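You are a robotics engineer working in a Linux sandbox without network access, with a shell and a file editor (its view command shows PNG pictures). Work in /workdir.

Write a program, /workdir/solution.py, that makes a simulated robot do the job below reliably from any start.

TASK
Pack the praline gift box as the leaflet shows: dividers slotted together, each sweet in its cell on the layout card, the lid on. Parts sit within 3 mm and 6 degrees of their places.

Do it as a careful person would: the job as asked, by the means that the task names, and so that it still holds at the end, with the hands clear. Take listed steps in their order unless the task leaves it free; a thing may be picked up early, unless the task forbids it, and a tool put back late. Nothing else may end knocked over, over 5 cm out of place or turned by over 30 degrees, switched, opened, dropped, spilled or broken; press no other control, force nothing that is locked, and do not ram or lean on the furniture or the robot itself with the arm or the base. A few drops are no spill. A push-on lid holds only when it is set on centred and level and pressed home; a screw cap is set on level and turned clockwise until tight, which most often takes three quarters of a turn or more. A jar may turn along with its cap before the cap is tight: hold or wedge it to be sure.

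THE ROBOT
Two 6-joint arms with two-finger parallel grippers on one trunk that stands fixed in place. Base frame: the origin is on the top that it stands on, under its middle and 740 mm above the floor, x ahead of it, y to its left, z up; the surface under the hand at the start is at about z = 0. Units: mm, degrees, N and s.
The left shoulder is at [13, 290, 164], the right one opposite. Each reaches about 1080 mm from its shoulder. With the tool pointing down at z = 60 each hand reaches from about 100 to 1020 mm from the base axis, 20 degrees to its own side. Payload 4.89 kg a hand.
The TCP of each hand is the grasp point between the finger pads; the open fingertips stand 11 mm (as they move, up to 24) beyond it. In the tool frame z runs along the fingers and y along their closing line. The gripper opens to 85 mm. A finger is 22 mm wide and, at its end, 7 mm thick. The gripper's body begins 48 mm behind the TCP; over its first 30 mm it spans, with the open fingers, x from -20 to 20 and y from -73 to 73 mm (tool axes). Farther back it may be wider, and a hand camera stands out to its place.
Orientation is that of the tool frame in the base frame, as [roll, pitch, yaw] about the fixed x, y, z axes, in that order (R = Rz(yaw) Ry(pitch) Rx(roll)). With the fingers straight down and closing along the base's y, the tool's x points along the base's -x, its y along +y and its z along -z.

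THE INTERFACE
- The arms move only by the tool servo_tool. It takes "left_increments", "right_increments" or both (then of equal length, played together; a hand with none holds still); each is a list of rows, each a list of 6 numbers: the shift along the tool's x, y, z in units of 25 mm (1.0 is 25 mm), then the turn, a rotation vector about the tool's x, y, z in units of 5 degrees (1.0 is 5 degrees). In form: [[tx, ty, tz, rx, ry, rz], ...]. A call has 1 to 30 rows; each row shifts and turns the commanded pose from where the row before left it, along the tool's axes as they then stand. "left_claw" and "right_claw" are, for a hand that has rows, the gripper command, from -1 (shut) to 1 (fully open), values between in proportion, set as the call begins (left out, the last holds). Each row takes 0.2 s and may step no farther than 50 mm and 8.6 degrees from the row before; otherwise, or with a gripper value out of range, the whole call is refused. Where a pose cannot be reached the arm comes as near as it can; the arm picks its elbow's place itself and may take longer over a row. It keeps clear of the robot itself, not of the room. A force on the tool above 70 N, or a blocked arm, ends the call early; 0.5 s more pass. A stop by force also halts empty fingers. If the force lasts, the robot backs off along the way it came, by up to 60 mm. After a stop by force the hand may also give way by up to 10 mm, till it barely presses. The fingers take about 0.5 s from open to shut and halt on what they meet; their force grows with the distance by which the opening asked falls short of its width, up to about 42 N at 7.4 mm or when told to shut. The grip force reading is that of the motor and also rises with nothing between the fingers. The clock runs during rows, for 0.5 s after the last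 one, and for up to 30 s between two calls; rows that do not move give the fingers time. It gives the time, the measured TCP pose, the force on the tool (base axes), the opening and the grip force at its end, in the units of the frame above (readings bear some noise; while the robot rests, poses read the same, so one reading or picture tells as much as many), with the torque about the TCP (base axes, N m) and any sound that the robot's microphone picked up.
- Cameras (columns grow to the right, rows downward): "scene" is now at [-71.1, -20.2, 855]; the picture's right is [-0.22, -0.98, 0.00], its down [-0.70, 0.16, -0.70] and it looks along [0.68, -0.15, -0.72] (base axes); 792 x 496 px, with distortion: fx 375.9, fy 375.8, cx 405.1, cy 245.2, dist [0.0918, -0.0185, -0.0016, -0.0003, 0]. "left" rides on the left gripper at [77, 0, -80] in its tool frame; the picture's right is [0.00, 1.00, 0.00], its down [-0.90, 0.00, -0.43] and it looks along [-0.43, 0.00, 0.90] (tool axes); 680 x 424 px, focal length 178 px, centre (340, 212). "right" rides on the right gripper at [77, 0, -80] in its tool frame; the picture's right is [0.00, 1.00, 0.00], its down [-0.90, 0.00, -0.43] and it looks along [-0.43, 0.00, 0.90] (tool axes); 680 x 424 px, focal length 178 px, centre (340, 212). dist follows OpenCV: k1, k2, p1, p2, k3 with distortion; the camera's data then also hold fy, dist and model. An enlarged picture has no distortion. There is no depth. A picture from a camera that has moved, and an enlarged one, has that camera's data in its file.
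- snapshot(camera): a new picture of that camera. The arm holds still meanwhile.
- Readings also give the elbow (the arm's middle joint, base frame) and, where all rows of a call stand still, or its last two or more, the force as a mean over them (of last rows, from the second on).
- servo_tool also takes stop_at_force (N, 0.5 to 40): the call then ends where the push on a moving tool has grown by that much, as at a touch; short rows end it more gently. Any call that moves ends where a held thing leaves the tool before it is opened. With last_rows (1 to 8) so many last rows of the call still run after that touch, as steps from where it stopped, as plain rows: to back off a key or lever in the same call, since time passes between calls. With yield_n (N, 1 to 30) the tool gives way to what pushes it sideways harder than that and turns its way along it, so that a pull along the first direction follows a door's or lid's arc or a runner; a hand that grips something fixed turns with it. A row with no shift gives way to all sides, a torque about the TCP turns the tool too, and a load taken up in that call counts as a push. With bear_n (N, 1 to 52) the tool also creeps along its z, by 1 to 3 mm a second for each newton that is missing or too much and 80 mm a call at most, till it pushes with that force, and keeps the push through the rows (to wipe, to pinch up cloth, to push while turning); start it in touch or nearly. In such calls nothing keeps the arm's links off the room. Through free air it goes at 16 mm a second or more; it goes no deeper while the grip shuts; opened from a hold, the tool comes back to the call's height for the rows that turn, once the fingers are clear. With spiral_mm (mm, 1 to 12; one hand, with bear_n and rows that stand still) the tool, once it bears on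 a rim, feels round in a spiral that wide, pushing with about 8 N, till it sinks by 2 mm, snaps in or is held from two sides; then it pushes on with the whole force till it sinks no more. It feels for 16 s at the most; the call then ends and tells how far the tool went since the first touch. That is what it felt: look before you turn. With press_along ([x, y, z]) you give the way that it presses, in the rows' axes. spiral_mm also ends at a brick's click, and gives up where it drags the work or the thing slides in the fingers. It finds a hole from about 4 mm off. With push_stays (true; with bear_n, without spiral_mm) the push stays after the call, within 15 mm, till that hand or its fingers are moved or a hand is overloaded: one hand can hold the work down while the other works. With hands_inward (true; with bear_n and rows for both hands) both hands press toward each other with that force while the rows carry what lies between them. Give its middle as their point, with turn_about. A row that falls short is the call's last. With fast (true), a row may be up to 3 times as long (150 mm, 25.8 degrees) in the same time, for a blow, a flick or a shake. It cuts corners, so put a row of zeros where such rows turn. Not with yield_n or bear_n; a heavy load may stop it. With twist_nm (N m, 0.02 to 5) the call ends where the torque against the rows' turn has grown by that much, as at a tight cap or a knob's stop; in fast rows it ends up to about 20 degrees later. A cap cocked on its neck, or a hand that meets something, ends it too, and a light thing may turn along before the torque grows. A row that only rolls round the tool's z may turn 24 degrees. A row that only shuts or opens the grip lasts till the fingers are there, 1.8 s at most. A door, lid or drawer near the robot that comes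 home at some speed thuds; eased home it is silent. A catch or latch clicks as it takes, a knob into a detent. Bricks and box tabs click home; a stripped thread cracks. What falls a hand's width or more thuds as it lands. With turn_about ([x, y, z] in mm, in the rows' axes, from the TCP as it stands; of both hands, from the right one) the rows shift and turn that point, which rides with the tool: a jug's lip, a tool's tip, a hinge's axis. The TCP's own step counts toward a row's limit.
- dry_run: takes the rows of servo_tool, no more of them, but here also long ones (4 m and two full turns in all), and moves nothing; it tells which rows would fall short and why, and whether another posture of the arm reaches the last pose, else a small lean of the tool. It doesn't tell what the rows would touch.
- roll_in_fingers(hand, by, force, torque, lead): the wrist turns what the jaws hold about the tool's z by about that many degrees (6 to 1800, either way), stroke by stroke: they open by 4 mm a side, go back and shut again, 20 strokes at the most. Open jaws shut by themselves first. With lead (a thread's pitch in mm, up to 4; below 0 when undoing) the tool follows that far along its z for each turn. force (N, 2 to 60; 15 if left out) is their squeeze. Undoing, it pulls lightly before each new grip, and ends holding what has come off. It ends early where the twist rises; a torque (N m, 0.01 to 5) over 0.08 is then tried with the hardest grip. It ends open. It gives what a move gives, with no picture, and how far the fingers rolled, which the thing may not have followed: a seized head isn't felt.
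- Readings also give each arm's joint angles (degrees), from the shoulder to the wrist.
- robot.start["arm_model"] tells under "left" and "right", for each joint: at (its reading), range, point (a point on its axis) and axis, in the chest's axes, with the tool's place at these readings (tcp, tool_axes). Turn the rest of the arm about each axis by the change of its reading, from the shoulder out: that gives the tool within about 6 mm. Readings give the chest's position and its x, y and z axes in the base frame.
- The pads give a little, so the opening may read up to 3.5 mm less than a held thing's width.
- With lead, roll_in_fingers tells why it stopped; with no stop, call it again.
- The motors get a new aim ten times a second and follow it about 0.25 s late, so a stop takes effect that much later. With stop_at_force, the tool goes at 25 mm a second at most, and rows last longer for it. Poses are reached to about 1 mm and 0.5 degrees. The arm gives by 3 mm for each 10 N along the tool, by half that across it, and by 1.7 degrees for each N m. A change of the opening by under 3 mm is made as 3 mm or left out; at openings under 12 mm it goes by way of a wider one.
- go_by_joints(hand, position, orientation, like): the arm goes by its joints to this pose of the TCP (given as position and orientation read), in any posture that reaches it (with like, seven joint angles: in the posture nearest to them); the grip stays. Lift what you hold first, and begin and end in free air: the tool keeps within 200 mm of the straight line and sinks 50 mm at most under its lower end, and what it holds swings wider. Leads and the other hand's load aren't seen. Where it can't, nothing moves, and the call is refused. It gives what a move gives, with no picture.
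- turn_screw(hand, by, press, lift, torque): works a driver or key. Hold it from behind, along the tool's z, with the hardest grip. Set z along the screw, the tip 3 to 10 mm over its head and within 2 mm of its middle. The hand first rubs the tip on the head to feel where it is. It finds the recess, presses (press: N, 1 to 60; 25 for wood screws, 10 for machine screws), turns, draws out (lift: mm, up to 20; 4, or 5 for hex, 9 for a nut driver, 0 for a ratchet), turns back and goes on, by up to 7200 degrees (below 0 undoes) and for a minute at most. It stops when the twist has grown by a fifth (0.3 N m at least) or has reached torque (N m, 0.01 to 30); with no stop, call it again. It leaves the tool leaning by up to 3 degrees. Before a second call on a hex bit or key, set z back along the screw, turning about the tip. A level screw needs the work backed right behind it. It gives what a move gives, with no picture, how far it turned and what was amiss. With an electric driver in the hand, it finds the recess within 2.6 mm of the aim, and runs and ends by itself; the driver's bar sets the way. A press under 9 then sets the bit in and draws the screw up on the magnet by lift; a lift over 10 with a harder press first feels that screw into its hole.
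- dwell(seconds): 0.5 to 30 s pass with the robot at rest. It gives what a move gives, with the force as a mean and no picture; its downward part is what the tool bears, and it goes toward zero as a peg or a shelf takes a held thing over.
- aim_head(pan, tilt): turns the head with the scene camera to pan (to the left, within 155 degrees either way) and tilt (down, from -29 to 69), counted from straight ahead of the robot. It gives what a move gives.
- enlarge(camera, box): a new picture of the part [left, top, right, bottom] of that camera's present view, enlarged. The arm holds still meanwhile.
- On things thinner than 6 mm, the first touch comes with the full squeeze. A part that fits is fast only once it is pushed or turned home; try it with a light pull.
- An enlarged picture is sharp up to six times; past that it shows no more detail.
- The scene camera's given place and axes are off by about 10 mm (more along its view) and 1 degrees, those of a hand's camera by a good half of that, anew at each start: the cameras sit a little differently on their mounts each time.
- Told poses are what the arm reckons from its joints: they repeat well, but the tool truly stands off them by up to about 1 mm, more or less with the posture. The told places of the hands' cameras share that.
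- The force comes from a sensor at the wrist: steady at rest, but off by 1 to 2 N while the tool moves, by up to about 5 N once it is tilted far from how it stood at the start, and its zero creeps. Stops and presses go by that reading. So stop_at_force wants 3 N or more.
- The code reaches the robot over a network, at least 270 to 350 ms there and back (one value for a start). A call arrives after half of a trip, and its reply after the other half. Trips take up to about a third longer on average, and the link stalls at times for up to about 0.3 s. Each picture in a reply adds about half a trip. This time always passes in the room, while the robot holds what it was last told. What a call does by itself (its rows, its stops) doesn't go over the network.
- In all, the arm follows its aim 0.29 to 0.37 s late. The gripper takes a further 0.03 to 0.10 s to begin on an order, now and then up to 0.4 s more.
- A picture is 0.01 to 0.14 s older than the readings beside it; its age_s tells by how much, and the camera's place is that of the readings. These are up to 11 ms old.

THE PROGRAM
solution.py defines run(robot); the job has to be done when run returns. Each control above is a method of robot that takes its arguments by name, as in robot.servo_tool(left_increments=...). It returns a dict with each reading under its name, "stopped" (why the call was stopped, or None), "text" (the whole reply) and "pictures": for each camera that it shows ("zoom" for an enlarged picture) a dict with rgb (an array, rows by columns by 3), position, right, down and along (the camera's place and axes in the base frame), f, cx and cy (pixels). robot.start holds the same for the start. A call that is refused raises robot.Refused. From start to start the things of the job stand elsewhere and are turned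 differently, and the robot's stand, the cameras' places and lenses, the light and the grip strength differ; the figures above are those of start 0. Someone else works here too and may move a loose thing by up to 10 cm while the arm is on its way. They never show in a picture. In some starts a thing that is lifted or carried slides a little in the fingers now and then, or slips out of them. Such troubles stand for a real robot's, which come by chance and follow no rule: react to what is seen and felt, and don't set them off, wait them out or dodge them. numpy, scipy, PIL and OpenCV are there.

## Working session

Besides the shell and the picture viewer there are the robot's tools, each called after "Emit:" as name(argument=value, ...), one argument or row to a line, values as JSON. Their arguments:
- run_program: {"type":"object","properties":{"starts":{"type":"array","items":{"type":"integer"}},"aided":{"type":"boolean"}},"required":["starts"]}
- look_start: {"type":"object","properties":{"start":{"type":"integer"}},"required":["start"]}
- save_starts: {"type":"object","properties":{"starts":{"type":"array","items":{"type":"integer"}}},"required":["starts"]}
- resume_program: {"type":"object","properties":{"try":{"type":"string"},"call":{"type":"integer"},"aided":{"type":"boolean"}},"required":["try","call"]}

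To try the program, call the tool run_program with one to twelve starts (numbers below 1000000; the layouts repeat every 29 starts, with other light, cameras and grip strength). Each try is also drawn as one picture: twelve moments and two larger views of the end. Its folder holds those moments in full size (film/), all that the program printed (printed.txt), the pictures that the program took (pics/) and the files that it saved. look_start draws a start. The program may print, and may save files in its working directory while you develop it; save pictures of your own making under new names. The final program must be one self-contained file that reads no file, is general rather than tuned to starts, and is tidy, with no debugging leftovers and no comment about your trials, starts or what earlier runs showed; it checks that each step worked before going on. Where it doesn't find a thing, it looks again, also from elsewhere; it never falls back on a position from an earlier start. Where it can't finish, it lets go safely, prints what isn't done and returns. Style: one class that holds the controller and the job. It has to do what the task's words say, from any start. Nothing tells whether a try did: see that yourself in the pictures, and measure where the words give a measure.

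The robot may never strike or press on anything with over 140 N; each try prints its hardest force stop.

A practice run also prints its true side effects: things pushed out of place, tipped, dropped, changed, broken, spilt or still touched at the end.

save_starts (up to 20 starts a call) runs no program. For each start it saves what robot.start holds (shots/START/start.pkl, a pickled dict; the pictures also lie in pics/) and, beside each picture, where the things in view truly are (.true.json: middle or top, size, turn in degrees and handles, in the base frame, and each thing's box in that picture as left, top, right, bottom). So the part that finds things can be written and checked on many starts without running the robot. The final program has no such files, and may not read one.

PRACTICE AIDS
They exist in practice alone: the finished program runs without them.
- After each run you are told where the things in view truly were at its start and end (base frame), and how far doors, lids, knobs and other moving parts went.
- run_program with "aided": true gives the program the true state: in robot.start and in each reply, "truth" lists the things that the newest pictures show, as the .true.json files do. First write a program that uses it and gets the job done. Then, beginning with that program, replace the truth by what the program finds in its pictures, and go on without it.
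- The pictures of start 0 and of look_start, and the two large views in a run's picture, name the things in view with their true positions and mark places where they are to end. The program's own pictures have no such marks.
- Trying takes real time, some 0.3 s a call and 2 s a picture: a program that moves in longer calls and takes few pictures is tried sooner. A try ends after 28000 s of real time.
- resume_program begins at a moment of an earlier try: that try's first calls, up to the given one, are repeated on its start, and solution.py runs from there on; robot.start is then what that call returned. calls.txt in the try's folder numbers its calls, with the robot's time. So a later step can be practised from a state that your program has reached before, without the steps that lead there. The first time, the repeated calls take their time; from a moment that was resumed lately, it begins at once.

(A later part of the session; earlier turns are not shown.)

```bash
cd /workdir && wc -l src/*.py && cat build.sh && ls dev
```

```text
  195 src/a_geom.py
  351 src/b_vision.py
  163 src/c_models.py
  623 src/d_job.py
  101 src/z_dev.py
 1433 total
#!/bin/bash
cd /workdir
cat src/a_geom.py src/b_vision.py src/c_models.py src/d_job.py > solution.py
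[ "$1" = dev ] && cat src/z_dev.py >> solution.py
[ -n "$2" ] && cat $2 >> solution.py
python3 -c "import ast;ast.parse(open('solution.py').read())" && wc -l solution.py
a.png
b.png
cal7.pkl
core.py
e1.py
e10.py
e11.py
e2.py
e3.py
e4.py
e5.py
e6.py
e7.py
e8.py
e9.py
e_a.py
e_b.py
e_c.py
e_d.py
ed.py
explib.py
firsts.py
g1.py
g2.py
g3.py
g4.py
geo.py
kin.py
kin2.py
kinlib.py
lab.py
lidreach.py
lr2.py
lr3.py
m0.png
m12.png
m18.png
m24.png
m6.png
mkres.py
mont.py
off.py
p1.py
p2.py
p3.py
plot.py
rectv.py
res.py
s1.py
showlog.py
sum.py
t1.py
t2.py
t3.py
t4.py
t5.py
t6.py
t7.py
tr.sh
truth.py
u1.py
u10.py
u11.py
u12.py
u13.py
u14.py
u15.py
u16.py
u17.py
u18.py
u19.py
u2.py
u20.py
u21.py
u3.py
u4.py
u5.py
u6.py
u7.py
u8.py
u9.py
vis.py
w1.py
w2.py
w3.py
w4.py
w5.py
w6.py
w7.py
w8.py
x1.py
```

```bash
cd /workdir && cat src/a_geom.py src/c_models.py
```

```text
"""Packs the praline gift box: dividers, sweets and lid, by one arm and its hand camera.

Lengths are in mm, angles in degrees, forces in N. A pose is a 4 x 4 matrix in the base frame;
a thing's own frame lies in the middle of its foot, with x along its length.
"""
from itertools import product
from types import SimpleNamespace as Bag

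import cv2
import numpy as np
from numpy.linalg import inv, norm
from scipy.ndimage import uniform_filter1d
from scipy.optimize import linear_sum_assignment
from scipy.spatial import ConvexHull, KDTree
from scipy.spatial.transform import Rotation

# ---------------------------------------------------------------- geometry

UP = np.array([0., 0., 1.])
X, Y, Z, ROLL, PITCH, YAW = np.eye(6)


def turn(vector):
    return Rotation.from_rotvec(vector, degrees=True).as_matrix()


def frame(position=(0, 0, 0), rotation=np.eye(3)):
    pose = np.eye(4)
    pose[:3, :3], pose[:3, 3] = rotation, position
    return pose


def flat(x, y, z, yaw=0):
    return frame((x, y, z), turn([0, 0, yaw]))


def raised(pose, height):
    return frame(height * UP) @ pose


def twist(six):
    """The pose made of a shift and a rotation vector."""
    return frame(six[:3], turn(six[3:]))


def offset(start, end):
    """Shift and rotation vector that lead from one pose to another, in the first one's axes."""
    step = inv(start) @ end
    return np.r_[step[:3, 3], Rotation.from_matrix(step[:3, :3]).as_rotvec(degrees=True)]


def apply(pose, points):
    return np.asarray(points, float) @ pose[:3, :3].T + pose[:3, 3]


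def unit(vectors):
    return vectors / np.maximum(norm(vectors, axis=-1, keepdims=True), 1e-9)


def dot(a, b):
    return (a * b).sum(-1)


def wrap(angle, period=360):
    return (angle + period / 2) % period - period / 2


def bearing(vector):
    return np.degrees(np.arctan2(vector[1], vector[0]))


def yaw_of(pose):
    return bearing(pose[:, 0])


def slant(pose):
    return np.degrees(np.arccos(np.clip(pose[2, 2], -1, 1)))


def level(pose):
    return flat(*pose[:3, 3], yaw_of(pose))


# ---------------------------------------------------------------- the arm

SIDES = {'left': -1, 'right': 1}
UPPER_ARM, FOREARM, WRIST_OFFSET, WRIST_LINK, TOOL_LENGTH = 425, 392, 134, 100, 242
LEAST_SPAN = 155        # from shoulder to wrist, with the elbow folded
LEAST_RADIUS = 205      # from the shoulder's axis to the gripper
FINGERTIP = 23.8        # how far the nearly shut fingers reach beyond the TCP
PAD_HALF_WIDTH = 11
FULL_GAP = 85
POINT_DOWN = frame(rotation=np.diag([1., -1., -1.]))
CAMERA = frame((77, 0, -80), turn([0, -25.43, 0]) @ turn([0, 0, 90]))       # in the tool frame, as designed


def shoulder(hand):
    return np.array([60., -420. * SIDES[hand], 164.])


def hold(x, y, z, yaw, tilt=0):
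    """The tool pose with its fingertips over (x, y) and their lowest edge at the height z."""
    tips = flat(x, y, z + PAD_HALF_WIDTH * abs(np.sin(np.radians(tilt))), yaw)
    return tips @ POINT_DOWN @ frame(rotation=turn([0, tilt, 0])) @ frame((0, 0, -FINGERTIP))


def press(yaw, tilt):
    """The tool pose that leans out along the yaw, with the lowest edge of its fingertips in the origin."""
    return flat(0, 0, 0, yaw) @ POINT_DOWN @ frame(rotation=turn([0, tilt, 0])) @ frame((PAD_HALF_WIDTH, 0, -FINGERTIP))


def posture(hand, poses):
    """Joint centres, heading and wrist roll of the arm, elbow up, for an array of tool poses."""
    base, tool = shoulder(hand), poses[:, :3, 2]
    flange = poses[:, :3, 3] - TOOL_LENGTH * tool
    x, y = (flange - base)[:, :2].T
    radius = np.hypot(x, y)
    heading = np.arctan2(y, x) - SIDES[hand] * np.arcsin(np.minimum(WRIST_OFFSET / radius, 1))
    ahead = np.c_[np.cos(heading), np.sin(heading), 0 * heading]
    across = np.cross(UP, ahead)
    link = unit(np.cross(tool, across))
    wrist = flange - WRIST_LINK * link
    far, high = dot(wrist - base, ahead), wrist[:, 2] - base[2]
    span = np.hypot(far, high)
    bend = (UPPER_ARM ** 2 + span ** 2 - FOREARM ** 2) / (2 * UPPER_ARM * span)
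    pitch = (np.arctan2(high, far) + np.arccos(bend.clip(-1, 1)))[:, None]
    back = -poses[:, :3, 0]
    roll = np.degrees(np.arctan2(dot(np.cross(link, back), tool), dot(link, back)))
    slack = np.min([UPPER_ARM + FOREARM - 8 - span, span - LEAST_SPAN, radius - WRIST_OFFSET - 40,
                    norm((poses[:, :3, 3] - 60 * tool - base)[:, :2], axis=1) - LEAST_RADIUS,
                    3 * (170 - abs(roll))], axis=0)
    return Bag(base=base + 0 * wrist, elbow=base + UPPER_ARM * (np.cos(pitch) * ahead + np.sin(pitch) * UP),
               wrist=wrist, flange=flange, link=link, inward=SIDES[hand] * across,
               heading=np.degrees(heading), roll=roll, slack=slack)


def limbs(hand, poses):
    """Centres and radii of balls that make up the arm at each tool pose, from the shoulder out."""
    arm = posture(hand, poses)
    inward, forearm_end = arm.inward, arm.wrist - WRIST_OFFSET * arm.inward

    def tool(x, y, z):
        return poses[:, :3] @ np.array([x, y, z, 1.])

    cones = [*[(arm.base + k * inward, arm.elbow + k * inward, 58, 58, 20) for k in (175, 85)],
             *[(arm.elbow + k * inward, forearm_end + k * inward, 56, 42, 18) for k in (-15, 50)],
             (forearm_end - 20 * inward, arm.wrist, 47, 47, 8),
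             (arm.wrist - 20 * arm.link, arm.flange, 47, 47, 7),
             (tool(0, 0, -TOOL_LENGTH - 20), tool(0, 0, -105), 47, 42, 8),
             (tool(0, -52, -45), tool(0, 52, -45), 24, 24, 8),
             (tool(30, 0, -100), tool(75, 0, -90), 24, 24, 4)]
    return (np.hstack([np.linspace(start, end, count, axis=1) for start, end, _, _, count in cones]),
            np.hstack([np.linspace(*cone[2:]) for cone in cones]))


def upper_arm(hand, pose):
    """Points round the upper arm, as far off as the robot keeps its other arm."""
    centres, radii = limbs(hand, pose[None])
    around = (radii[0] + 15) * unit(np.array(list(product((-1, 0, 1), repeat=3))))
    return np.vstack([centre + around for centre in centres[0, :20:2]])


def clearance(hand, poses, obstacles):
    """For each tool pose, the room that the arm keeps from its limits, itself, the table and the obstacle points."""
    poses = np.array(poses)
    centres, radii = limbs(hand, poses)
    distances = np.minimum(KDTree(obstacles).query(centres, distance_upper_bound=110)[0], centres[..., 2] - 10)
    to_itself = norm(centres[:, -12:, None] - centres[:, None, :20], axis=3).min((1, 2)) - radii[0] - radii[-1] - 15
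    return np.min([(distances - radii).min(1), to_itself, posture(hand, poses).slack], axis=0)


def finger_room(pose, gap, obstacles):
    """The room that the fingers keep from the obstacle points."""
    x, y, z = apply(inv(pose), obstacles).T
    thickness = np.where(z > FINGERTIP - 7, 7, 13)
    outside = np.c_[abs(x) - PAD_HALF_WIDTH, abs(y) - gap / 2 - thickness, z - FINGERTIP]
    return norm(outside.clip(0), axis=1).min(initial=99)


def sweep(hand, start, end, pace):
    """Tool poses along the straight way, turning the way round that the wrist allows."""
    leans, yaws = [], []
    for pose in (start, end):
        lean = unit(np.cross(-UP, pose[:3, 2])) * np.degrees(np.arccos(min(-pose[2, 2], 1)))
        leans.append(lean)
        yaws.append(yaw_of(turn(-lean) @ pose[:3, :3]))
    arm = posture(hand, np.array([start, end]))
    rough = wrap(arm.heading[1] - arm.heading[0]) - (arm.roll[1] - arm.roll[0])
    spin, tip = rough + wrap(yaws[1] - yaws[0] - rough), leans[1] - leans[0]
    shift = end[:3, 3] - start[:3, 3]
    count = int(np.ceil(max(norm(shift) / pace, (abs(spin) + norm(tip)) / 8, 1) - 1e-6))
    return [frame(start[:3, 3] + k * shift, turn(leans[0] + k * tip)) @ flat(0, 0, 0, yaws[0] + k * spin) @ POINT_DOWN
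            for k in np.arange(1, count + 1) / count]




# ---------------------------------------------------------------- the things of the job

MARBLE, PAPER, CREAM, SHADED = (.8, .79, .78), (.8, .8, .84), (1, .97, .89), (.75, .72, .64)
TAN, ORANGE, GOLD, FOIL = (.85, .75, .57), (.87, .48, .27), (.9, .73, .33), (.62, .44, .08)
WINE, SLATE, BROWN, DARK = (.42, .22, .31), (.29, .3, .32), (.48, .28, .19), (.2, .14, .13)
PINK, GREEN, BLUE = (.85, .4, .56), (.45, .64, .27), (.3, .39, .76)

MAT_TOP, BOARD_TOP, RACK_SLOT, RACK_TOP = 2, 3, 5, 11   # over the table
FLOOR, DIVIDER_TOP = 4, 24                              # over the box's foot
GUIDES, CROSSINGS = (18, -24), (-21, 21)                # where long and short dividers stand in the box
LID_HALF, LID_TOP = np.array([68.35, 65.35]), 33
LID_TRAIL = 130                                         # the less, the faster a pulled lid swings round
SHORT_MIDDLE, BAR_ROW = 13.5, -43.6
CELLS = [(x, y) for y in (39, -3) for x in (-42, 0, 42)]
SHEET = frame(rotation=turn([60, 0, 0]))                # the leaflet and the card lean back
DISCS = [(x, y, 1) for y in (148, 87) for x in (-66.7, 0, 66.7)]
LAYOUT = {'dark praline': DARK, 'white praline': CREAM, 'raspberry praline': PINK,
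          'pistachio praline': GREEN, 'foiled praline': GOLD, 'blueberry praline': BLUE}
DOME = [(12.2, 0), (13.4, 9), (13.5, 13), (12.8, 17), (11, 21), (8, 23.6), (3, 25)]
DRUM = [(13.5, 0), (13.5, 22.6), (12.2, 24)]


class Thing(Bag):
    __eq__ = object.__eq__


def thing_of(name, parts, ground, period, step, foot=0, margin=6, trim=(), marks=(), sure=0.72, key=None,
             standpoints=(0,), leans=range(-20, 21, 10), soft=False, **more):
    """A thing not yet found, which looks alike every period degrees and is searched for on a grid of this step.

    The edges of its parts are measured; its trim has no sharp shape and only helps to recognise it.
    Its key parts tell which way round it stands.
    """
    looks = [*parts, *trim]
    rims = [np.linspace(start, end, int(norm(end - start) / 10) + 2)
            for part in looks for start, end in part.edges if norm(end - start) > 15]
    body = np.vstack([*rims, skin(looks, ground, 0, 120)[0]])
    return Thing(name=name, parts=parts, looks=looks, key=key, ground=ground, period=period, step=step, foot=foot,
                 marks=np.vstack([marks_of(looks, ground, margin), *marks]), sure=sure, pose=None, home=None,
                 standpoints=standpoints, leans=leans, soft=soft,
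                 body=body, radius=norm(body[:, :2], axis=1).max(), height=body[:, 2].max(), **more)


def grips_of(thing):
    """The ways to hold a thing, as rows of x, height, yaw and lean, and as tool poses in its frame."""
    options = np.array([(*grip, lean) for grip in thing.grips for lean in thing.leans])
    return options, np.array([hold(x, 0, *more) for x, *more in options])


def rounded(length, width, top, radius, colour):
    corners = [(sx * (length / 2 - radius + radius * inset * np.cos(a)),
                sy * (width / 2 - radius + radius * inset * np.sin(a)), z)
               for sx, sy, a in product((-1, 1), (-1, 1), np.radians([0, 45, 90]))
               for inset, z in ((1, 0), (1, top - radius), (0.7, top - 0.3 * radius), (0.1, top))]
    return solid(corners, colour)


def bead(colour):
    return lathe([(4.9, 23.5), (4.8, 24.4), (4, 25.4), (2.2, 26)], colour, 10)


def ring(radius, top, colour, inner_colour):
    return [lathe([(r, top - 0.6), (r, top + 0.01 * k)], tint, 16)
            for k, (r, tint) in enumerate([(radius, colour), (radius - 1.5, inner_colour)])]


def the_mat():
    parts = [slab(225, 200, MAT_TOP - 0.1, ORANGE), slab(205, 180, MAT_TOP, TAN)]
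    return thing_of('mat', parts, MARBLE, 180, 5, margin=12, sure=0.5)


def the_box():
    parts = [slab(138, 132, FLOOR - 0.1, WINE), slab(127, 121, FLOOR, SHADED, 2)]
    guides = []
    for side in (-1, 1):
        parts += [block((-65, 65), (59 * side, 62 * side), (2, 18), CREAM),
                  block((62 * side, 65 * side), (-60, 60), (2, 18), CREAM)]
        guides += [block((58 * side, 63 * side), (y + 1.4 * k, y + 4.4 * k), (2, 17), GOLD)
                   for y in GUIDES for k in (-1, 1)]
    return thing_of('box', parts + guides, TAN, 180, 3, MAT_TOP, sure=0.5, key=guides, standpoints=(-45, 45),
                    rim=np.array([63.5, 60.5, 18]))


def the_rack():
    return thing_of('rack', [slab(150, 180, RACK_TOP, SLATE)], MARBLE, 180, 5, margin=12)


def divider(long, place):
    """Long dividers have their notches up, short ones down and towards one end."""
    half, notches = (61.5, CROSSINGS) if long else (45, [y - SHORT_MIDDLE for y in GUIDES[::-1]])
    back, middle, bevel, mouth = (0, 10, 18, 20) if long else (20, 10, 2, 0)
    parts = [block((-half, half), (-1, 1), (back, middle), GOLD)]
    for start, end in zip([-half - 1.35, *notches], [*notches, half + 1.35]):
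        teeth = [(x, y, z) for z, gap in (((back + middle) / 2, 1.35), (bevel, 1.35), (mouth, 2.45)) for y in (-1, 1)
                 for x in (start + (gap if start > -half else 1.35), end - (gap if end < half else 1.35))]
        parts.append(solid(teeth, GOLD))
    holes = [block((x - 1.35, x + 1.35), (-1.1, 1.1), (6, 10), DARK) for x in notches]
    grips = [0] if long else [np.mean(notches), np.mean(notches) + 42]
    tips = [(side * x, 0, 19) for side in (-1, 1) for x in half + np.linspace(-14, 14, 40)]
    return thing_of(('long' if long else 'short') + ' divider', parts, SLATE, 180, 1.5, RACK_SLOT, 5, (), tips, 0.55,
                    place=place, symmetry=180 if long else 360, key=None if long else holes, width=2,
                    standpoints=(-75, 75), grips=[(x, 10, yaw) for x in grips for yaw in (0, 180)])


def sweet(name, parts, symmetry, width, grip_height, grip_yaws=range(0, 360, 30)):
    """A sweet; a round one has no symmetry angle."""
    return thing_of(name, parts, TAN, symmetry or 1, 2, BOARD_TOP, 8, sure=0.62, place=None, symmetry=symmetry,
                    width=width, soft=True, standpoints=(-45, 45),
                    grips=[(0, grip_height, yaw) for yaw in grip_yaws])


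def the_pralines():
    return [sweet('raspberry praline', [lathe(DOME, PINK)], None, 27, 10),
            sweet('pistachio praline', [lathe(DRUM, GREEN), *ring(7.7, 24.5, DARK, GREEN)], None, 27, 13),
            sweet('blueberry praline', [lathe(DRUM, BLUE, 8), bead(CREAM)], 45, 27, 13, np.arange(22.5, 360, 45)),
            sweet('dark praline', [lathe(DOME, DARK), *ring(8.9, 23.8, BROWN, DARK)], None, 27, 10),
            sweet('foiled praline', [lathe(DOME, FOIL)], None, 27, 10),
            sweet('white praline', [rounded(23, 23, 23.8, 2.7, CREAM), bead(DARK)], 90, 23, 13, range(0, 360, 90))]


def the_bar():
    stripes = [part for x in range(-40, 41, 10)
               for part in moved(flat(x, 0, 0, -22), [slab(1.6, 15.6, 24.4, CREAM, 23)])]
    return sweet('marzipan bar', [rounded(99.6, 19.4, 23.8, 3.3, BROWN), *stripes], 180, 20.4, 13, (0, 180))


def the_lid():
    parts = [slab(*2 * LID_HALF, LID_TOP, WINE), slab(137, 16, 33.15, GOLD), slab(16, 131, 33.15, GOLD)]
    bow = [rounded(68, 19, 50, 4, (.8, .64, .27))]
    return thing_of('lid', parts, MARBLE, 180, 4, margin=12, trim=bow, place=flat(0, 0, FLOOR), symmetry=180,
                    width=20, standpoints=(-60, 60), leans=range(-45, 46, 5),
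                    grips=[(x, 36, yaw) for x in (0, -13, 13, -25, 25) for yaw in (0, 180)])


def sheet(name, width, height, prints):
    """A leaning sheet with its frame in the middle of its lower edge, and dark patches printed on it."""
    parts = [block((-width / 2, width / 2), (0, height), (-2, 0), PAPER)]
    parts += [block((x - a, x + a), (y - b, y + b), (0, 0.1 + 0.01 * k), colour)
              for k, (x, y, a, b, colour) in enumerate(prints)]
    return thing_of(name, moved(SHEET, parts), MARBLE, 360, 6, margin=0, sure=0.65)


def the_leaflet():
    lids = [(136, 46, 34, 34, WINE), (0, 52, 34, 31, WINE), (-134, 42, 22, 20, WINE), (130, 128, 22, 6, DARK)]
    ribbons = [(136, 46, 34, 4, GOLD), (136, 46, 4, 34, GOLD), (0, 56, 34, 4, GOLD), (0, 52, 4, 31, GOLD)]
    return sheet('leaflet', 420, 306, lids + ribbons)


def the_card():
    discs = [(x, y, 16, 16, colour) for (x, y, _), colour in zip(DISCS, LAYOUT.values())]
    return sheet('layout card', 220, 206, [(0, 30, 80, 13, BROWN), (0, 188, 95, 6, (.5, .5, .53)), *discs])


def gripper(gap):
    """What the fingers hide from the hand camera at this opening, in the tool frame."""
    tip, parts = FINGERTIP - 13 * (max(gap - 20, 0) / 65) ** 2, []
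    for side in (-1, 1):
        pad, knuckle = side * (gap / 2 + np.array([-0.5, 9])), side * (gap / 2 + np.array([0, 17]))
        parts += [block((-12, 12), pad, (tip - 40, tip + 1), UNKNOWN),
                  solid([*product((-15, 15), knuckle, [tip - 8]), *product((-22, 22), (0, 75 * side), [-60])], UNKNOWN)]
    return parts
```

```bash
cd /workdir && cat src/b_vision.py
```

```text
# ---------------------------------------------------------------- shapes

UNKNOWN = (np.nan,) * 3     # the colour of a part that only hides others


def solid(points, colour):
    """A convex part: its face planes, and its edges with the two faces that meet there."""
    hull = ConvexHull(points)
    planes, face = np.unique(hull.equations.round(5), axis=0, return_inverse=True)
    edges, sides = [], []
    for i, (corners, neighbours) in enumerate(zip(hull.simplices, hull.neighbors)):
        for k, j in enumerate(neighbours):
            if i < j and planes[face[i], :3] @ planes[face[j], :3] < 0.9999:
                edges.append(hull.points[np.delete(corners, k)])
                sides.append((face[i], face[j]))
    return Bag(points=hull.points, planes=planes, edges=np.array(edges), sides=np.array(sides), colour=colour)


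def block(xs, ys, zs, colour):
    return solid(list(product(xs, ys, zs)), colour)


def slab(length, width, top, colour, bottom=0):
    return block((-length / 2, length / 2), (-width / 2, width / 2), (bottom, top), colour)


def lathe(profile, colour, sides=24):
    """A part that is turned round z from (radius, height) pairs."""
    angles = np.arange(sides) * 2 * np.pi / sides
    return solid([(r * np.cos(a), r * np.sin(a), z) for r, z in profile for a in angles], colour)


def moved(pose, parts):
    return [solid(apply(pose, part.points), part.colour) for part in parts]


def cast(eye, rays, bodies, ground):
    """Depth and shaded colour of what each ray meets among the bodies, which are (parts, pose) pairs."""
    depth, colour = np.full(len(rays), np.inf), np.tile(np.array(ground, float), (len(rays), 1))
    for parts, pose in bodies:
        origin, directions = apply(inv(pose), eye), rays @ pose[:3, :3]
        for part in parts:
            rate = directions @ part.planes[:, :3].T
            rate[abs(rate) < 1e-9] = 1e-9
            crossing = -(part.planes[:, :3] @ origin + part.planes[:, 3]) / rate
            entry = np.where(rate < 0, crossing, -np.inf)
            near = entry.max(1)
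            hit = (near > 0) & (near < depth) & (near < np.where(rate > 0, crossing, np.inf).min(1))
            light = 0.62 + 0.38 * part.planes[entry[hit].argmax(1), :3] @ pose[2, :3]
            depth[hit], colour[hit] = near[hit], np.outer(light, part.colour)
    return depth, colour


def skin(parts, ground, margin, count=6000):
    """Points and colours that a thing and the ground round it show from above."""
    corners = np.vstack([part.points for part in parts])
    spots = np.random.default_rng(0).uniform(corners.min(0) - margin, corners.max(0) + margin, (count, 3))
    eye = 1e5 * UP
    rays = spots * [1, 1, 0] - eye
    depth, colours = cast(eye, rays, [(parts, np.eye(4))], ground)
    return eye + rays * np.minimum(depth, 1)[:, None], colours


# ---------------------------------------------------------------- pictures

def tones(rgb):
    """Brightness and two colour ratios; edges are measured in these."""
    r, g, b = np.moveaxis(np.asarray(rgb, np.float32), -1, 0)
    grey = (r + g + b) / 3
    return np.stack([grey, 0.6 * (r - g) / (grey + 0.06), 0.6 * ((r + g) / 2 - b) / (grey + 0.06)], -1)


def shades(rgb):
    """Logarithmic brightness and colour, whose differences don't change with exposure or colour cast."""
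    r, g, b = np.moveaxis(np.log(np.asarray(rgb, np.float32) + 0.07), -1, 0)
    return np.stack([(r + g + b) / 3, 1.5 * (r - g), 1.3 * ((r + g) / 2 - b)], -1)


def view_of(picture, mount=np.eye(4)):
    axes = Rotation.from_matrix(np.c_[picture['right'], picture['down'], picture['along']])
    told = frame(picture['position'], axes.as_matrix())
    rgb = cv2.GaussianBlur(picture['rgb'].astype(np.float32), (0, 0), 0.7)
    return Bag(told=told, pose=told @ mount, fingers=[], size=np.array(rgb.shape[1::-1]),
               tones=tones(rgb / np.percentile(rgb.mean(-1), 85)), shades=shades(rgb / 255),
               focal=np.array([picture['f'], picture.get('fy', picture['f'])]),
               centre=np.array([picture['cx'], picture['cy']]) - 0.5, distortion=picture.get('dist'))


def project(view, points, pose=None):
    local = apply(inv(view.pose if pose is None else pose), points)
    x, y = np.moveaxis(local[..., :2] / np.maximum(local[..., 2:], 1e-3), -1, 0)
    if view.distortion is not None:
        k1, k2, p1, p2, k3 = view.distortion
        r = np.minimum(x * x + y * y, 3)
        gain = 1 + r * (k1 + r * (k2 + r * k3))
        x, y = x * gain + 2 * p1 * x * y + p2 * (r + 2 * x * x), y * gain + 2 * p2 * x * y + p1 * (r + 2 * y * y)
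    return np.stack([x, y], -1) * view.focal + view.centre


def inside(view, pixels):
    return ((pixels > 2) & (pixels < view.size - 3)).all(-1)


def sample(image, pixels):
    """The image's values at a two-dimensional array of pixels."""
    return cv2.remap(image, pixels.astype(np.float32), None, cv2.INTER_LINEAR, borderMode=cv2.BORDER_REPLICATE)


# ---------------------------------------------------------------- finding a thing by its colours

def marks_of(parts, ground, margin, count=140):
    """Points of every colour that a thing and the ground round it show from above; rare colours get a fair share."""
    points, colours = skin(parts, ground, margin)
    _, hues, areas = np.unique(unit(colours).round(3), axis=0, return_inverse=True, return_counts=True)
    shares = (count * areas ** 0.4 / (areas ** 0.4).sum()).astype(int)
    return np.vstack([points[hues.ravel() == hue][:share] for hue, share in enumerate(shares)])


def expected_shades(thing, pose, eye, bodies):
    """What the eye should see of the bodies at the thing's marks, blurred by the step of the search."""
    jitter = np.array(list(product((-0.7, 0, 0.7), (-0.7, 0, 0.7), (0,)))) * thing.step
    rays = apply(pose, thing.marks + jitter[:, None]).reshape(-1, 3) - eye
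    return shades(cast(eye, rays, bodies, thing.ground)[1]).reshape(len(jitter), -1, 3).mean(0)


def blurred_shades(view, thing, point):
    pixels_per_step = thing.step * view.focal[0] / norm(point - view.pose[:3, 3])
    return cv2.GaussianBlur(view.shades, (0, 0), 0.5 * pixels_per_step)


def scan(view, thing, centre, reach, yaws):
    """How well the thing's look from above agrees with the view, for each yaw and each place of a grid."""
    step, image = thing.step, blurred_shades(view, thing, centre)
    half, border = int(np.ceil(reach / step)), int(norm(thing.marks[:, :2], axis=1).max() / step) + 1
    axis = np.arange(-half - border, half + border + 1) * step
    grid = centre + np.stack(np.meshgrid(axis, axis, 0, indexing='ij'), -1)[:, :, 0]
    heights, backdrop, layers = np.round(thing.marks[:, 2] / step) * step, np.median(image, axis=(0, 1)), {}
    for height in set(heights):
        pixels = project(view, grid + height * UP)
        layer = (sample(image, pixels) - backdrop) * inside(view, pixels)[..., None]
        layers[height] = np.stack([*np.moveaxis(layer, -1, 0), dot(layer, layer)])
    expected = expected_shades(thing, np.eye(4), 1e5 * UP, [(thing.looks, np.eye(4))])
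    span, scores = 2 * half + 1, []
    expected -= expected.mean(0)
    for yaw in yaws:
        cells = np.round(apply(flat(0, 0, 0, yaw), thing.marks)[:, :2] / step).astype(int) + border
        sums, agreed = np.zeros((4, span, span), np.float32), np.zeros((3, span, span), np.float32)
        for (i, j), height, shade in zip(cells, heights, expected):
            seen = layers[height][:, i:i + span, j:j + span]
            sums += seen
            agreed += seen[:3] * shade[:, None, None]
        spread = sums[3] - (sums[:3] ** 2).sum(0) / len(cells)
        scores.append(2 * agreed.sum(0) / (spread + (expected ** 2).sum()))
    return np.array(scores), grid[border:-border, border:-border]


def in_sight(view, points, others):
    eye = view.pose[:3, 3]
    return (cast(eye, points - eye, [*others, *view.fingers], UNKNOWN)[0] > 1) & inside(view, project(view, points))


def compare(view, thing, pose, others=()):
    """The pose near the given one at which the thing looks most like the view, and that likeness, up to 1."""
    eye, shown = view.pose[:3, 3], in_sight(view, apply(pose, thing.marks) + 8 * UP, others)
    if shown.mean() < 0.3:
        return Bag(pose=pose, likeness=0)
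    image = blurred_shades(view, thing, pose[:3, 3])
    for size in (1, 0.5, 0.25):
        without = expected_shades(thing, pose, eye, others)[shown]
        expected = expected_shades(thing, pose, eye, [(thing.looks, pose), *others])[shown] - without
        shifts = np.linspace(-2, 2, 5) * size * thing.step
        yaws = np.degrees(shifts / thing.radius) if thing.period > 1 else [0]
        poses = [pose @ flat(x, y, 0, yaw) for x, y, yaw in product(shifts, shifts, yaws)]
        seen = sample(image, project(view, np.array([apply(near, thing.marks[shown]) for near in poses]))) - without
        seen, expected = seen - seen.mean(1, keepdims=True), expected - expected.mean(0)
        scores = 2 * (seen * expected).sum((1, 2)) / (seen ** 2 + expected ** 2 + 1e-4).sum((1, 2))
        pose = poses[scores.argmax()]
    return Bag(pose=pose, likeness=scores.max() * min(1, 0.2 + shown.mean()))


def search(view, thing, centre, reach, taken=(), others=(), count=8):
    """The thing's likeliest poses within reach of the centre, away from the points that other things take."""
    stride = np.degrees(2 * thing.step / thing.radius)
    yaws = np.linspace(0, thing.period, int(np.ceil(thing.period / stride)), endpoint=False)
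    scores, grid = scan(view, thing, centre, reach, yaws)
    if len(taken):
        scores[:, KDTree(taken[:, :2]).query(grid[..., :2])[0] < 10] = -1
    found = []
    while len(found) < 8 * count and sum(candidate.likeness > 0 for candidate in found) < count:
        k, i, j = np.unravel_index(scores.argmax(), scores.shape)
        found.append(compare(view, thing, flat(*grid[i, j], yaws[k]), others))
        alike = (abs(wrap(yaws - yaws[k], thing.period)) < 3 * stride) | (found[-1].likeness == 0)
        scores[alike[:, None, None] & (norm(grid - grid[i, j], axis=2) < 5 * thing.step)] = -1
    return sorted(found, key=lambda candidate: -candidate.likeness)


# ---------------------------------------------------------------- measuring a thing by its edges

def outline(view, parts, pose, others, ground, spacing=2.):
    """Points on the edges that a thing should show in the view, with the change of tone across each.

    That change is given twice, as what lies behind the edge may be lit or in shadow.
    """
    eye = view.pose[:3, 3]
    local_eye, points, directions = apply(inv(pose), eye), [], []
    for part in parts:
        facing = (part.planes[:, :3] @ local_eye + part.planes[:, 3] > 0)[part.sides]
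        normals = part.planes[part.sides, :3]
        crease = facing.all(1) & (dot(normals[:, 0], normals[:, 1]) < 0.75)
        for start, end in part.edges[(facing[:, 0] != facing[:, 1]) | crease]:
            count = int(np.clip(round(norm(end - start) / spacing), 3 if len(part.edges) <= 12 else 1, 40))
            points.append(start + (np.arange(count)[:, None] + 0.5) / count * (end - start))
            directions.append(np.tile(unit(end - start), (count, 1)))
    points, directions = np.vstack(points), np.vstack(directions) @ pose[:3, :3].T
    world = apply(pose, points)
    aside = 0.25 * unit(np.cross(world - eye, directions))
    bodies = [(parts, pose), *others, *view.fingers]
    (depth_a, colour_a), (depth_b, colour_b) = (cast(eye, world + s * aside - eye, bodies, ground) for s in (1, -1))
    pixels = project(view, world)
    along = project(view, world + 0.1 * directions) - pixels
    normal = unit(along[:, ::-1] * [1, -1])
    across = dot(project(view, world + aside) - pixels, normal)
    behind = np.where(depth_a > depth_b, 1, 0)[:, None]
    contrast = np.stack([tones(colour_a * light ** behind) - tones(colour_b * light ** (1 - behind))
                         for light in (1, 0.5)], 2)
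    unhidden = (1 - np.maximum(depth_a, depth_b)) * norm(world - eye, axis=1) < 1
    strength = norm(contrast, axis=1, keepdims=True)
    keep = inside(view, pixels) & unhidden & (strength[:, 0, 0] > 0.08) & (norm(along, axis=1) > 0.1 * abs(across))
    return Bag(view=view, points=points[keep], pixels=pixels[keep], contrast=(contrast / strength.clip(0.1))[keep],
               normal=(normal * np.sign(across)[:, None])[keep], scale=abs(across[keep]) / 0.25)


def responses(edges, reach, steps):
    """Pixel offsets across each edge point, and how strongly the expected change of tone shows there."""
    offsets = np.linspace(-reach, reach, steps) * edges.scale[:, None]
    normal = edges.normal[:, None]
    pixels = edges.pixels[:, None] + offsets[..., None] * normal
    across = normal * np.maximum(0.8, offsets[:, 1] - offsets[:, 0])[:, None, None]
    along = normal[..., ::-1] * [1, -1] * np.minimum(0.5 * edges.scale, 2.5)[:, None, None]
    change = sum(s * sample(edges.view.tones, pixels + k * along + s * across) for k in (-1, 0, 1) for s in (1, -1))
    return offsets, (change / 3 @ edges.contrast).max(2) * inside(edges.view, pixels)


def match(edges, reach):
    """Notes for each edge point where the picture shows it, and how clearly."""
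    offsets, response = responses(edges, reach + 0.3, 41)
    middle = response[:, 1:-1]
    peaks = middle * ((middle >= response[:, :-2]) & (middle > response[:, 2:]))
    nearness = np.exp(-0.5 * (offsets[:, 1:-1] / edges.scale[:, None] / reach) ** 2)
    rows, best = np.arange(len(peaks)), (peaks * nearness).argmax(1)
    a, b, c = (response[rows, best + k] for k in range(3))
    fraction = np.clip((a - c) / np.minimum(2 * (a - 2 * b + c), -1e-6), -0.5, 0.5)
    shift = offsets[rows, best + 1] + fraction * (offsets[:, 1] - offsets[:, 0])
    edges.found = edges.pixels + shift[:, None] * edges.normal
    edges.weight = np.clip((peaks[rows, best] - 0.015) / 0.06, 0, 1)
    return edges


def misfit(edges, pose, camera=None):
    """By how many mm the thing's edges at this pose miss those that were matched."""
    return dot(project(edges.view, apply(pose, edges.points), camera) - edges.found, edges.normal) / edges.scale


def vote(edges, pose, moves, spans, grain=0.8):
    """The pose, within the spans of the given moves, at which most edge points meet an edge of the picture."""
    edges.found = edges.pixels
    slopes = np.stack([misfit(edges, pose @ twist(0.01 * move)) / 0.01 for move in moves], 1)
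    strides = grain / np.maximum(np.percentile(abs(slopes), 90, axis=0), 0.05)
    axes = [np.linspace(-span, span, 2 * int(np.ceil(span / stride)) + 1) for span, stride in zip(spans, strides)]
    grid = np.stack(np.meshgrid(*axes), -1).reshape(-1, len(axes)).astype(np.float32)
    reach = (abs(slopes) @ spans).max() + grain
    steps = 2 * int(2 * reach / grain) + 1
    support = cv2.dilate(np.tanh(responses(edges, reach, steps)[1] / 0.12).astype(np.float32), np.ones((1, 2)))
    score = np.zeros(len(grid), np.float32)
    for slope, row in zip((slopes * (steps - 1) / 2 / reach).astype(np.float32), support):
        score += row[(grid @ slope + (steps + 1) / 2).astype(np.int32).clip(0, steps - 1)]
    return pose @ twist(grid[score.argmax()] @ moves)


def solve(residuals, weights, count, scale, rounds=4):
    """Least squares in which residuals far beyond the scale count for little."""
    x = np.zeros(count)
    for _ in range(rounds):
        r = residuals(x)
        slopes = np.stack([(residuals(x + 0.01 * e) - r) / 0.01 for e in np.eye(count)], 1)
        w = weights / (1 + (r / scale) ** 2) ** 2
        x -= np.linalg.solve(slopes.T @ (slopes * w[:, None]) + 0.01 * np.eye(count), slopes.T @ (w * r) + 0.01 * x)
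    return x


def support_of(edges, pose, moves):
    """The share of the edges that the picture shows, of those across the thing or those along it, whichever is less."""
    error = misfit(edges, pose)
    shown = (edges.weight > 0.3) & (abs(error) < 0.3 + 0.7 / edges.scale)
    telling = [(misfit(edges, pose @ twist(move)) - error) ** 2 for move in moves if move[:2].any()]
    return min(shown @ weights / (weights.sum() + 1) for weights in telling)


def adjust(outlines, pose, moves, scale):
    """The pose, reached by the given moves, that brings the edges closest to where they were matched."""
    weights = np.concatenate([edges.weight for edges in outlines])
    steps = solve(lambda x: np.concatenate([misfit(edges, pose @ twist(x @ moves)) for edges in outlines]),
                  weights, len(moves), scale)
    return pose @ twist(steps @ moves)


def fit(views, parts, pose, moves, spans, others, ground):
    """Fits a thing's edges to the views by the given moves, after a vote over the spans of the first ones."""
    if spans:
        edges = outline(views[0], parts, pose, others, ground, 3.)
        if len(edges.points) > 8:
            pose = vote(edges, pose, moves[:len(spans)], np.array(spans, float))
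    for reach in (1.2, 0.8, 0.5):
        outlines = [outline(view, parts, pose, others, ground) for view in views]
        if min(len(edges.points) for edges in outlines) < 8:
            return Bag(pose=pose, support=0, outlines=[])
        pose = adjust([match(edges, reach) for edges in outlines], pose, moves, reach)
    return Bag(pose=pose, support=np.mean([support_of(edges, pose, moves) for edges in outlines]), outlines=outlines)


def triangulate(views, parts, pose, moves, spans, others, ground):
    """Fits a thing that may stand at any height and slant: to each view by itself, and then to all."""
    singles = [fit([view], parts, pose, moves[:5], spans, others, ground) for view in views]
    outlines = [edges for single in singles for edges in single.outlines]
    if len(outlines) < len(views):
        return Bag(pose=pose, support=0)
    for scale in (20, 2):
        pose = adjust(outlines, pose, moves, scale)
    return fit(views, parts, pose, moves, None, others, ground)


def search_rim(view, box, centre, reach, others):
    """The box's likeliest poses, found by its bright rim, which shows whatever lies in the box or shades it."""
    pitch, found = 1.5, []
    half = np.round(box.rim[:2] / pitch).astype(int)
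    axis = np.arange(-reach - box.radius, reach + box.radius, pitch)
    grid = np.stack(np.meshgrid(axis, axis, 0, indexing='ij'), -1)[:, :, 0]
    for yaw in range(0, 180, 2):
        plane, score = flat(*centre, yaw), 0
        light = sample(view.shades, project(view, apply(plane, grid + box.rim[2] * UP)))[..., 0]
        for k in (0, 1):
            ridge = light - np.maximum(np.roll(light, 2, k), np.roll(light, -2, k))
            sides = uniform_filter1d(ridge.clip(0, 0.08), 2 * half[1 - k], 1 - k).clip(0) ** 0.5
            score = score + np.roll(sides, half[k], k) + np.roll(sides, -half[k], k)
        found.append(Bag(score=score.max(), pose=plane @ frame(grid.reshape(-1, 3)[score.argmax()])))
    fits = [fit([view], box.parts, candidate.pose, np.array([X, Y, Z, YAW]), (3, 3, 8, 3), others, box.ground)
            for candidate in sorted(found, key=lambda candidate: -candidate.score)[:4]]
    found = [Bag(pose=flat(*each.pose[:2, 3], centre[2], yaw_of(each.pose)), likeness=each.support) for each in fits]
    return sorted(found, key=lambda candidate: -candidate.likeness)
```

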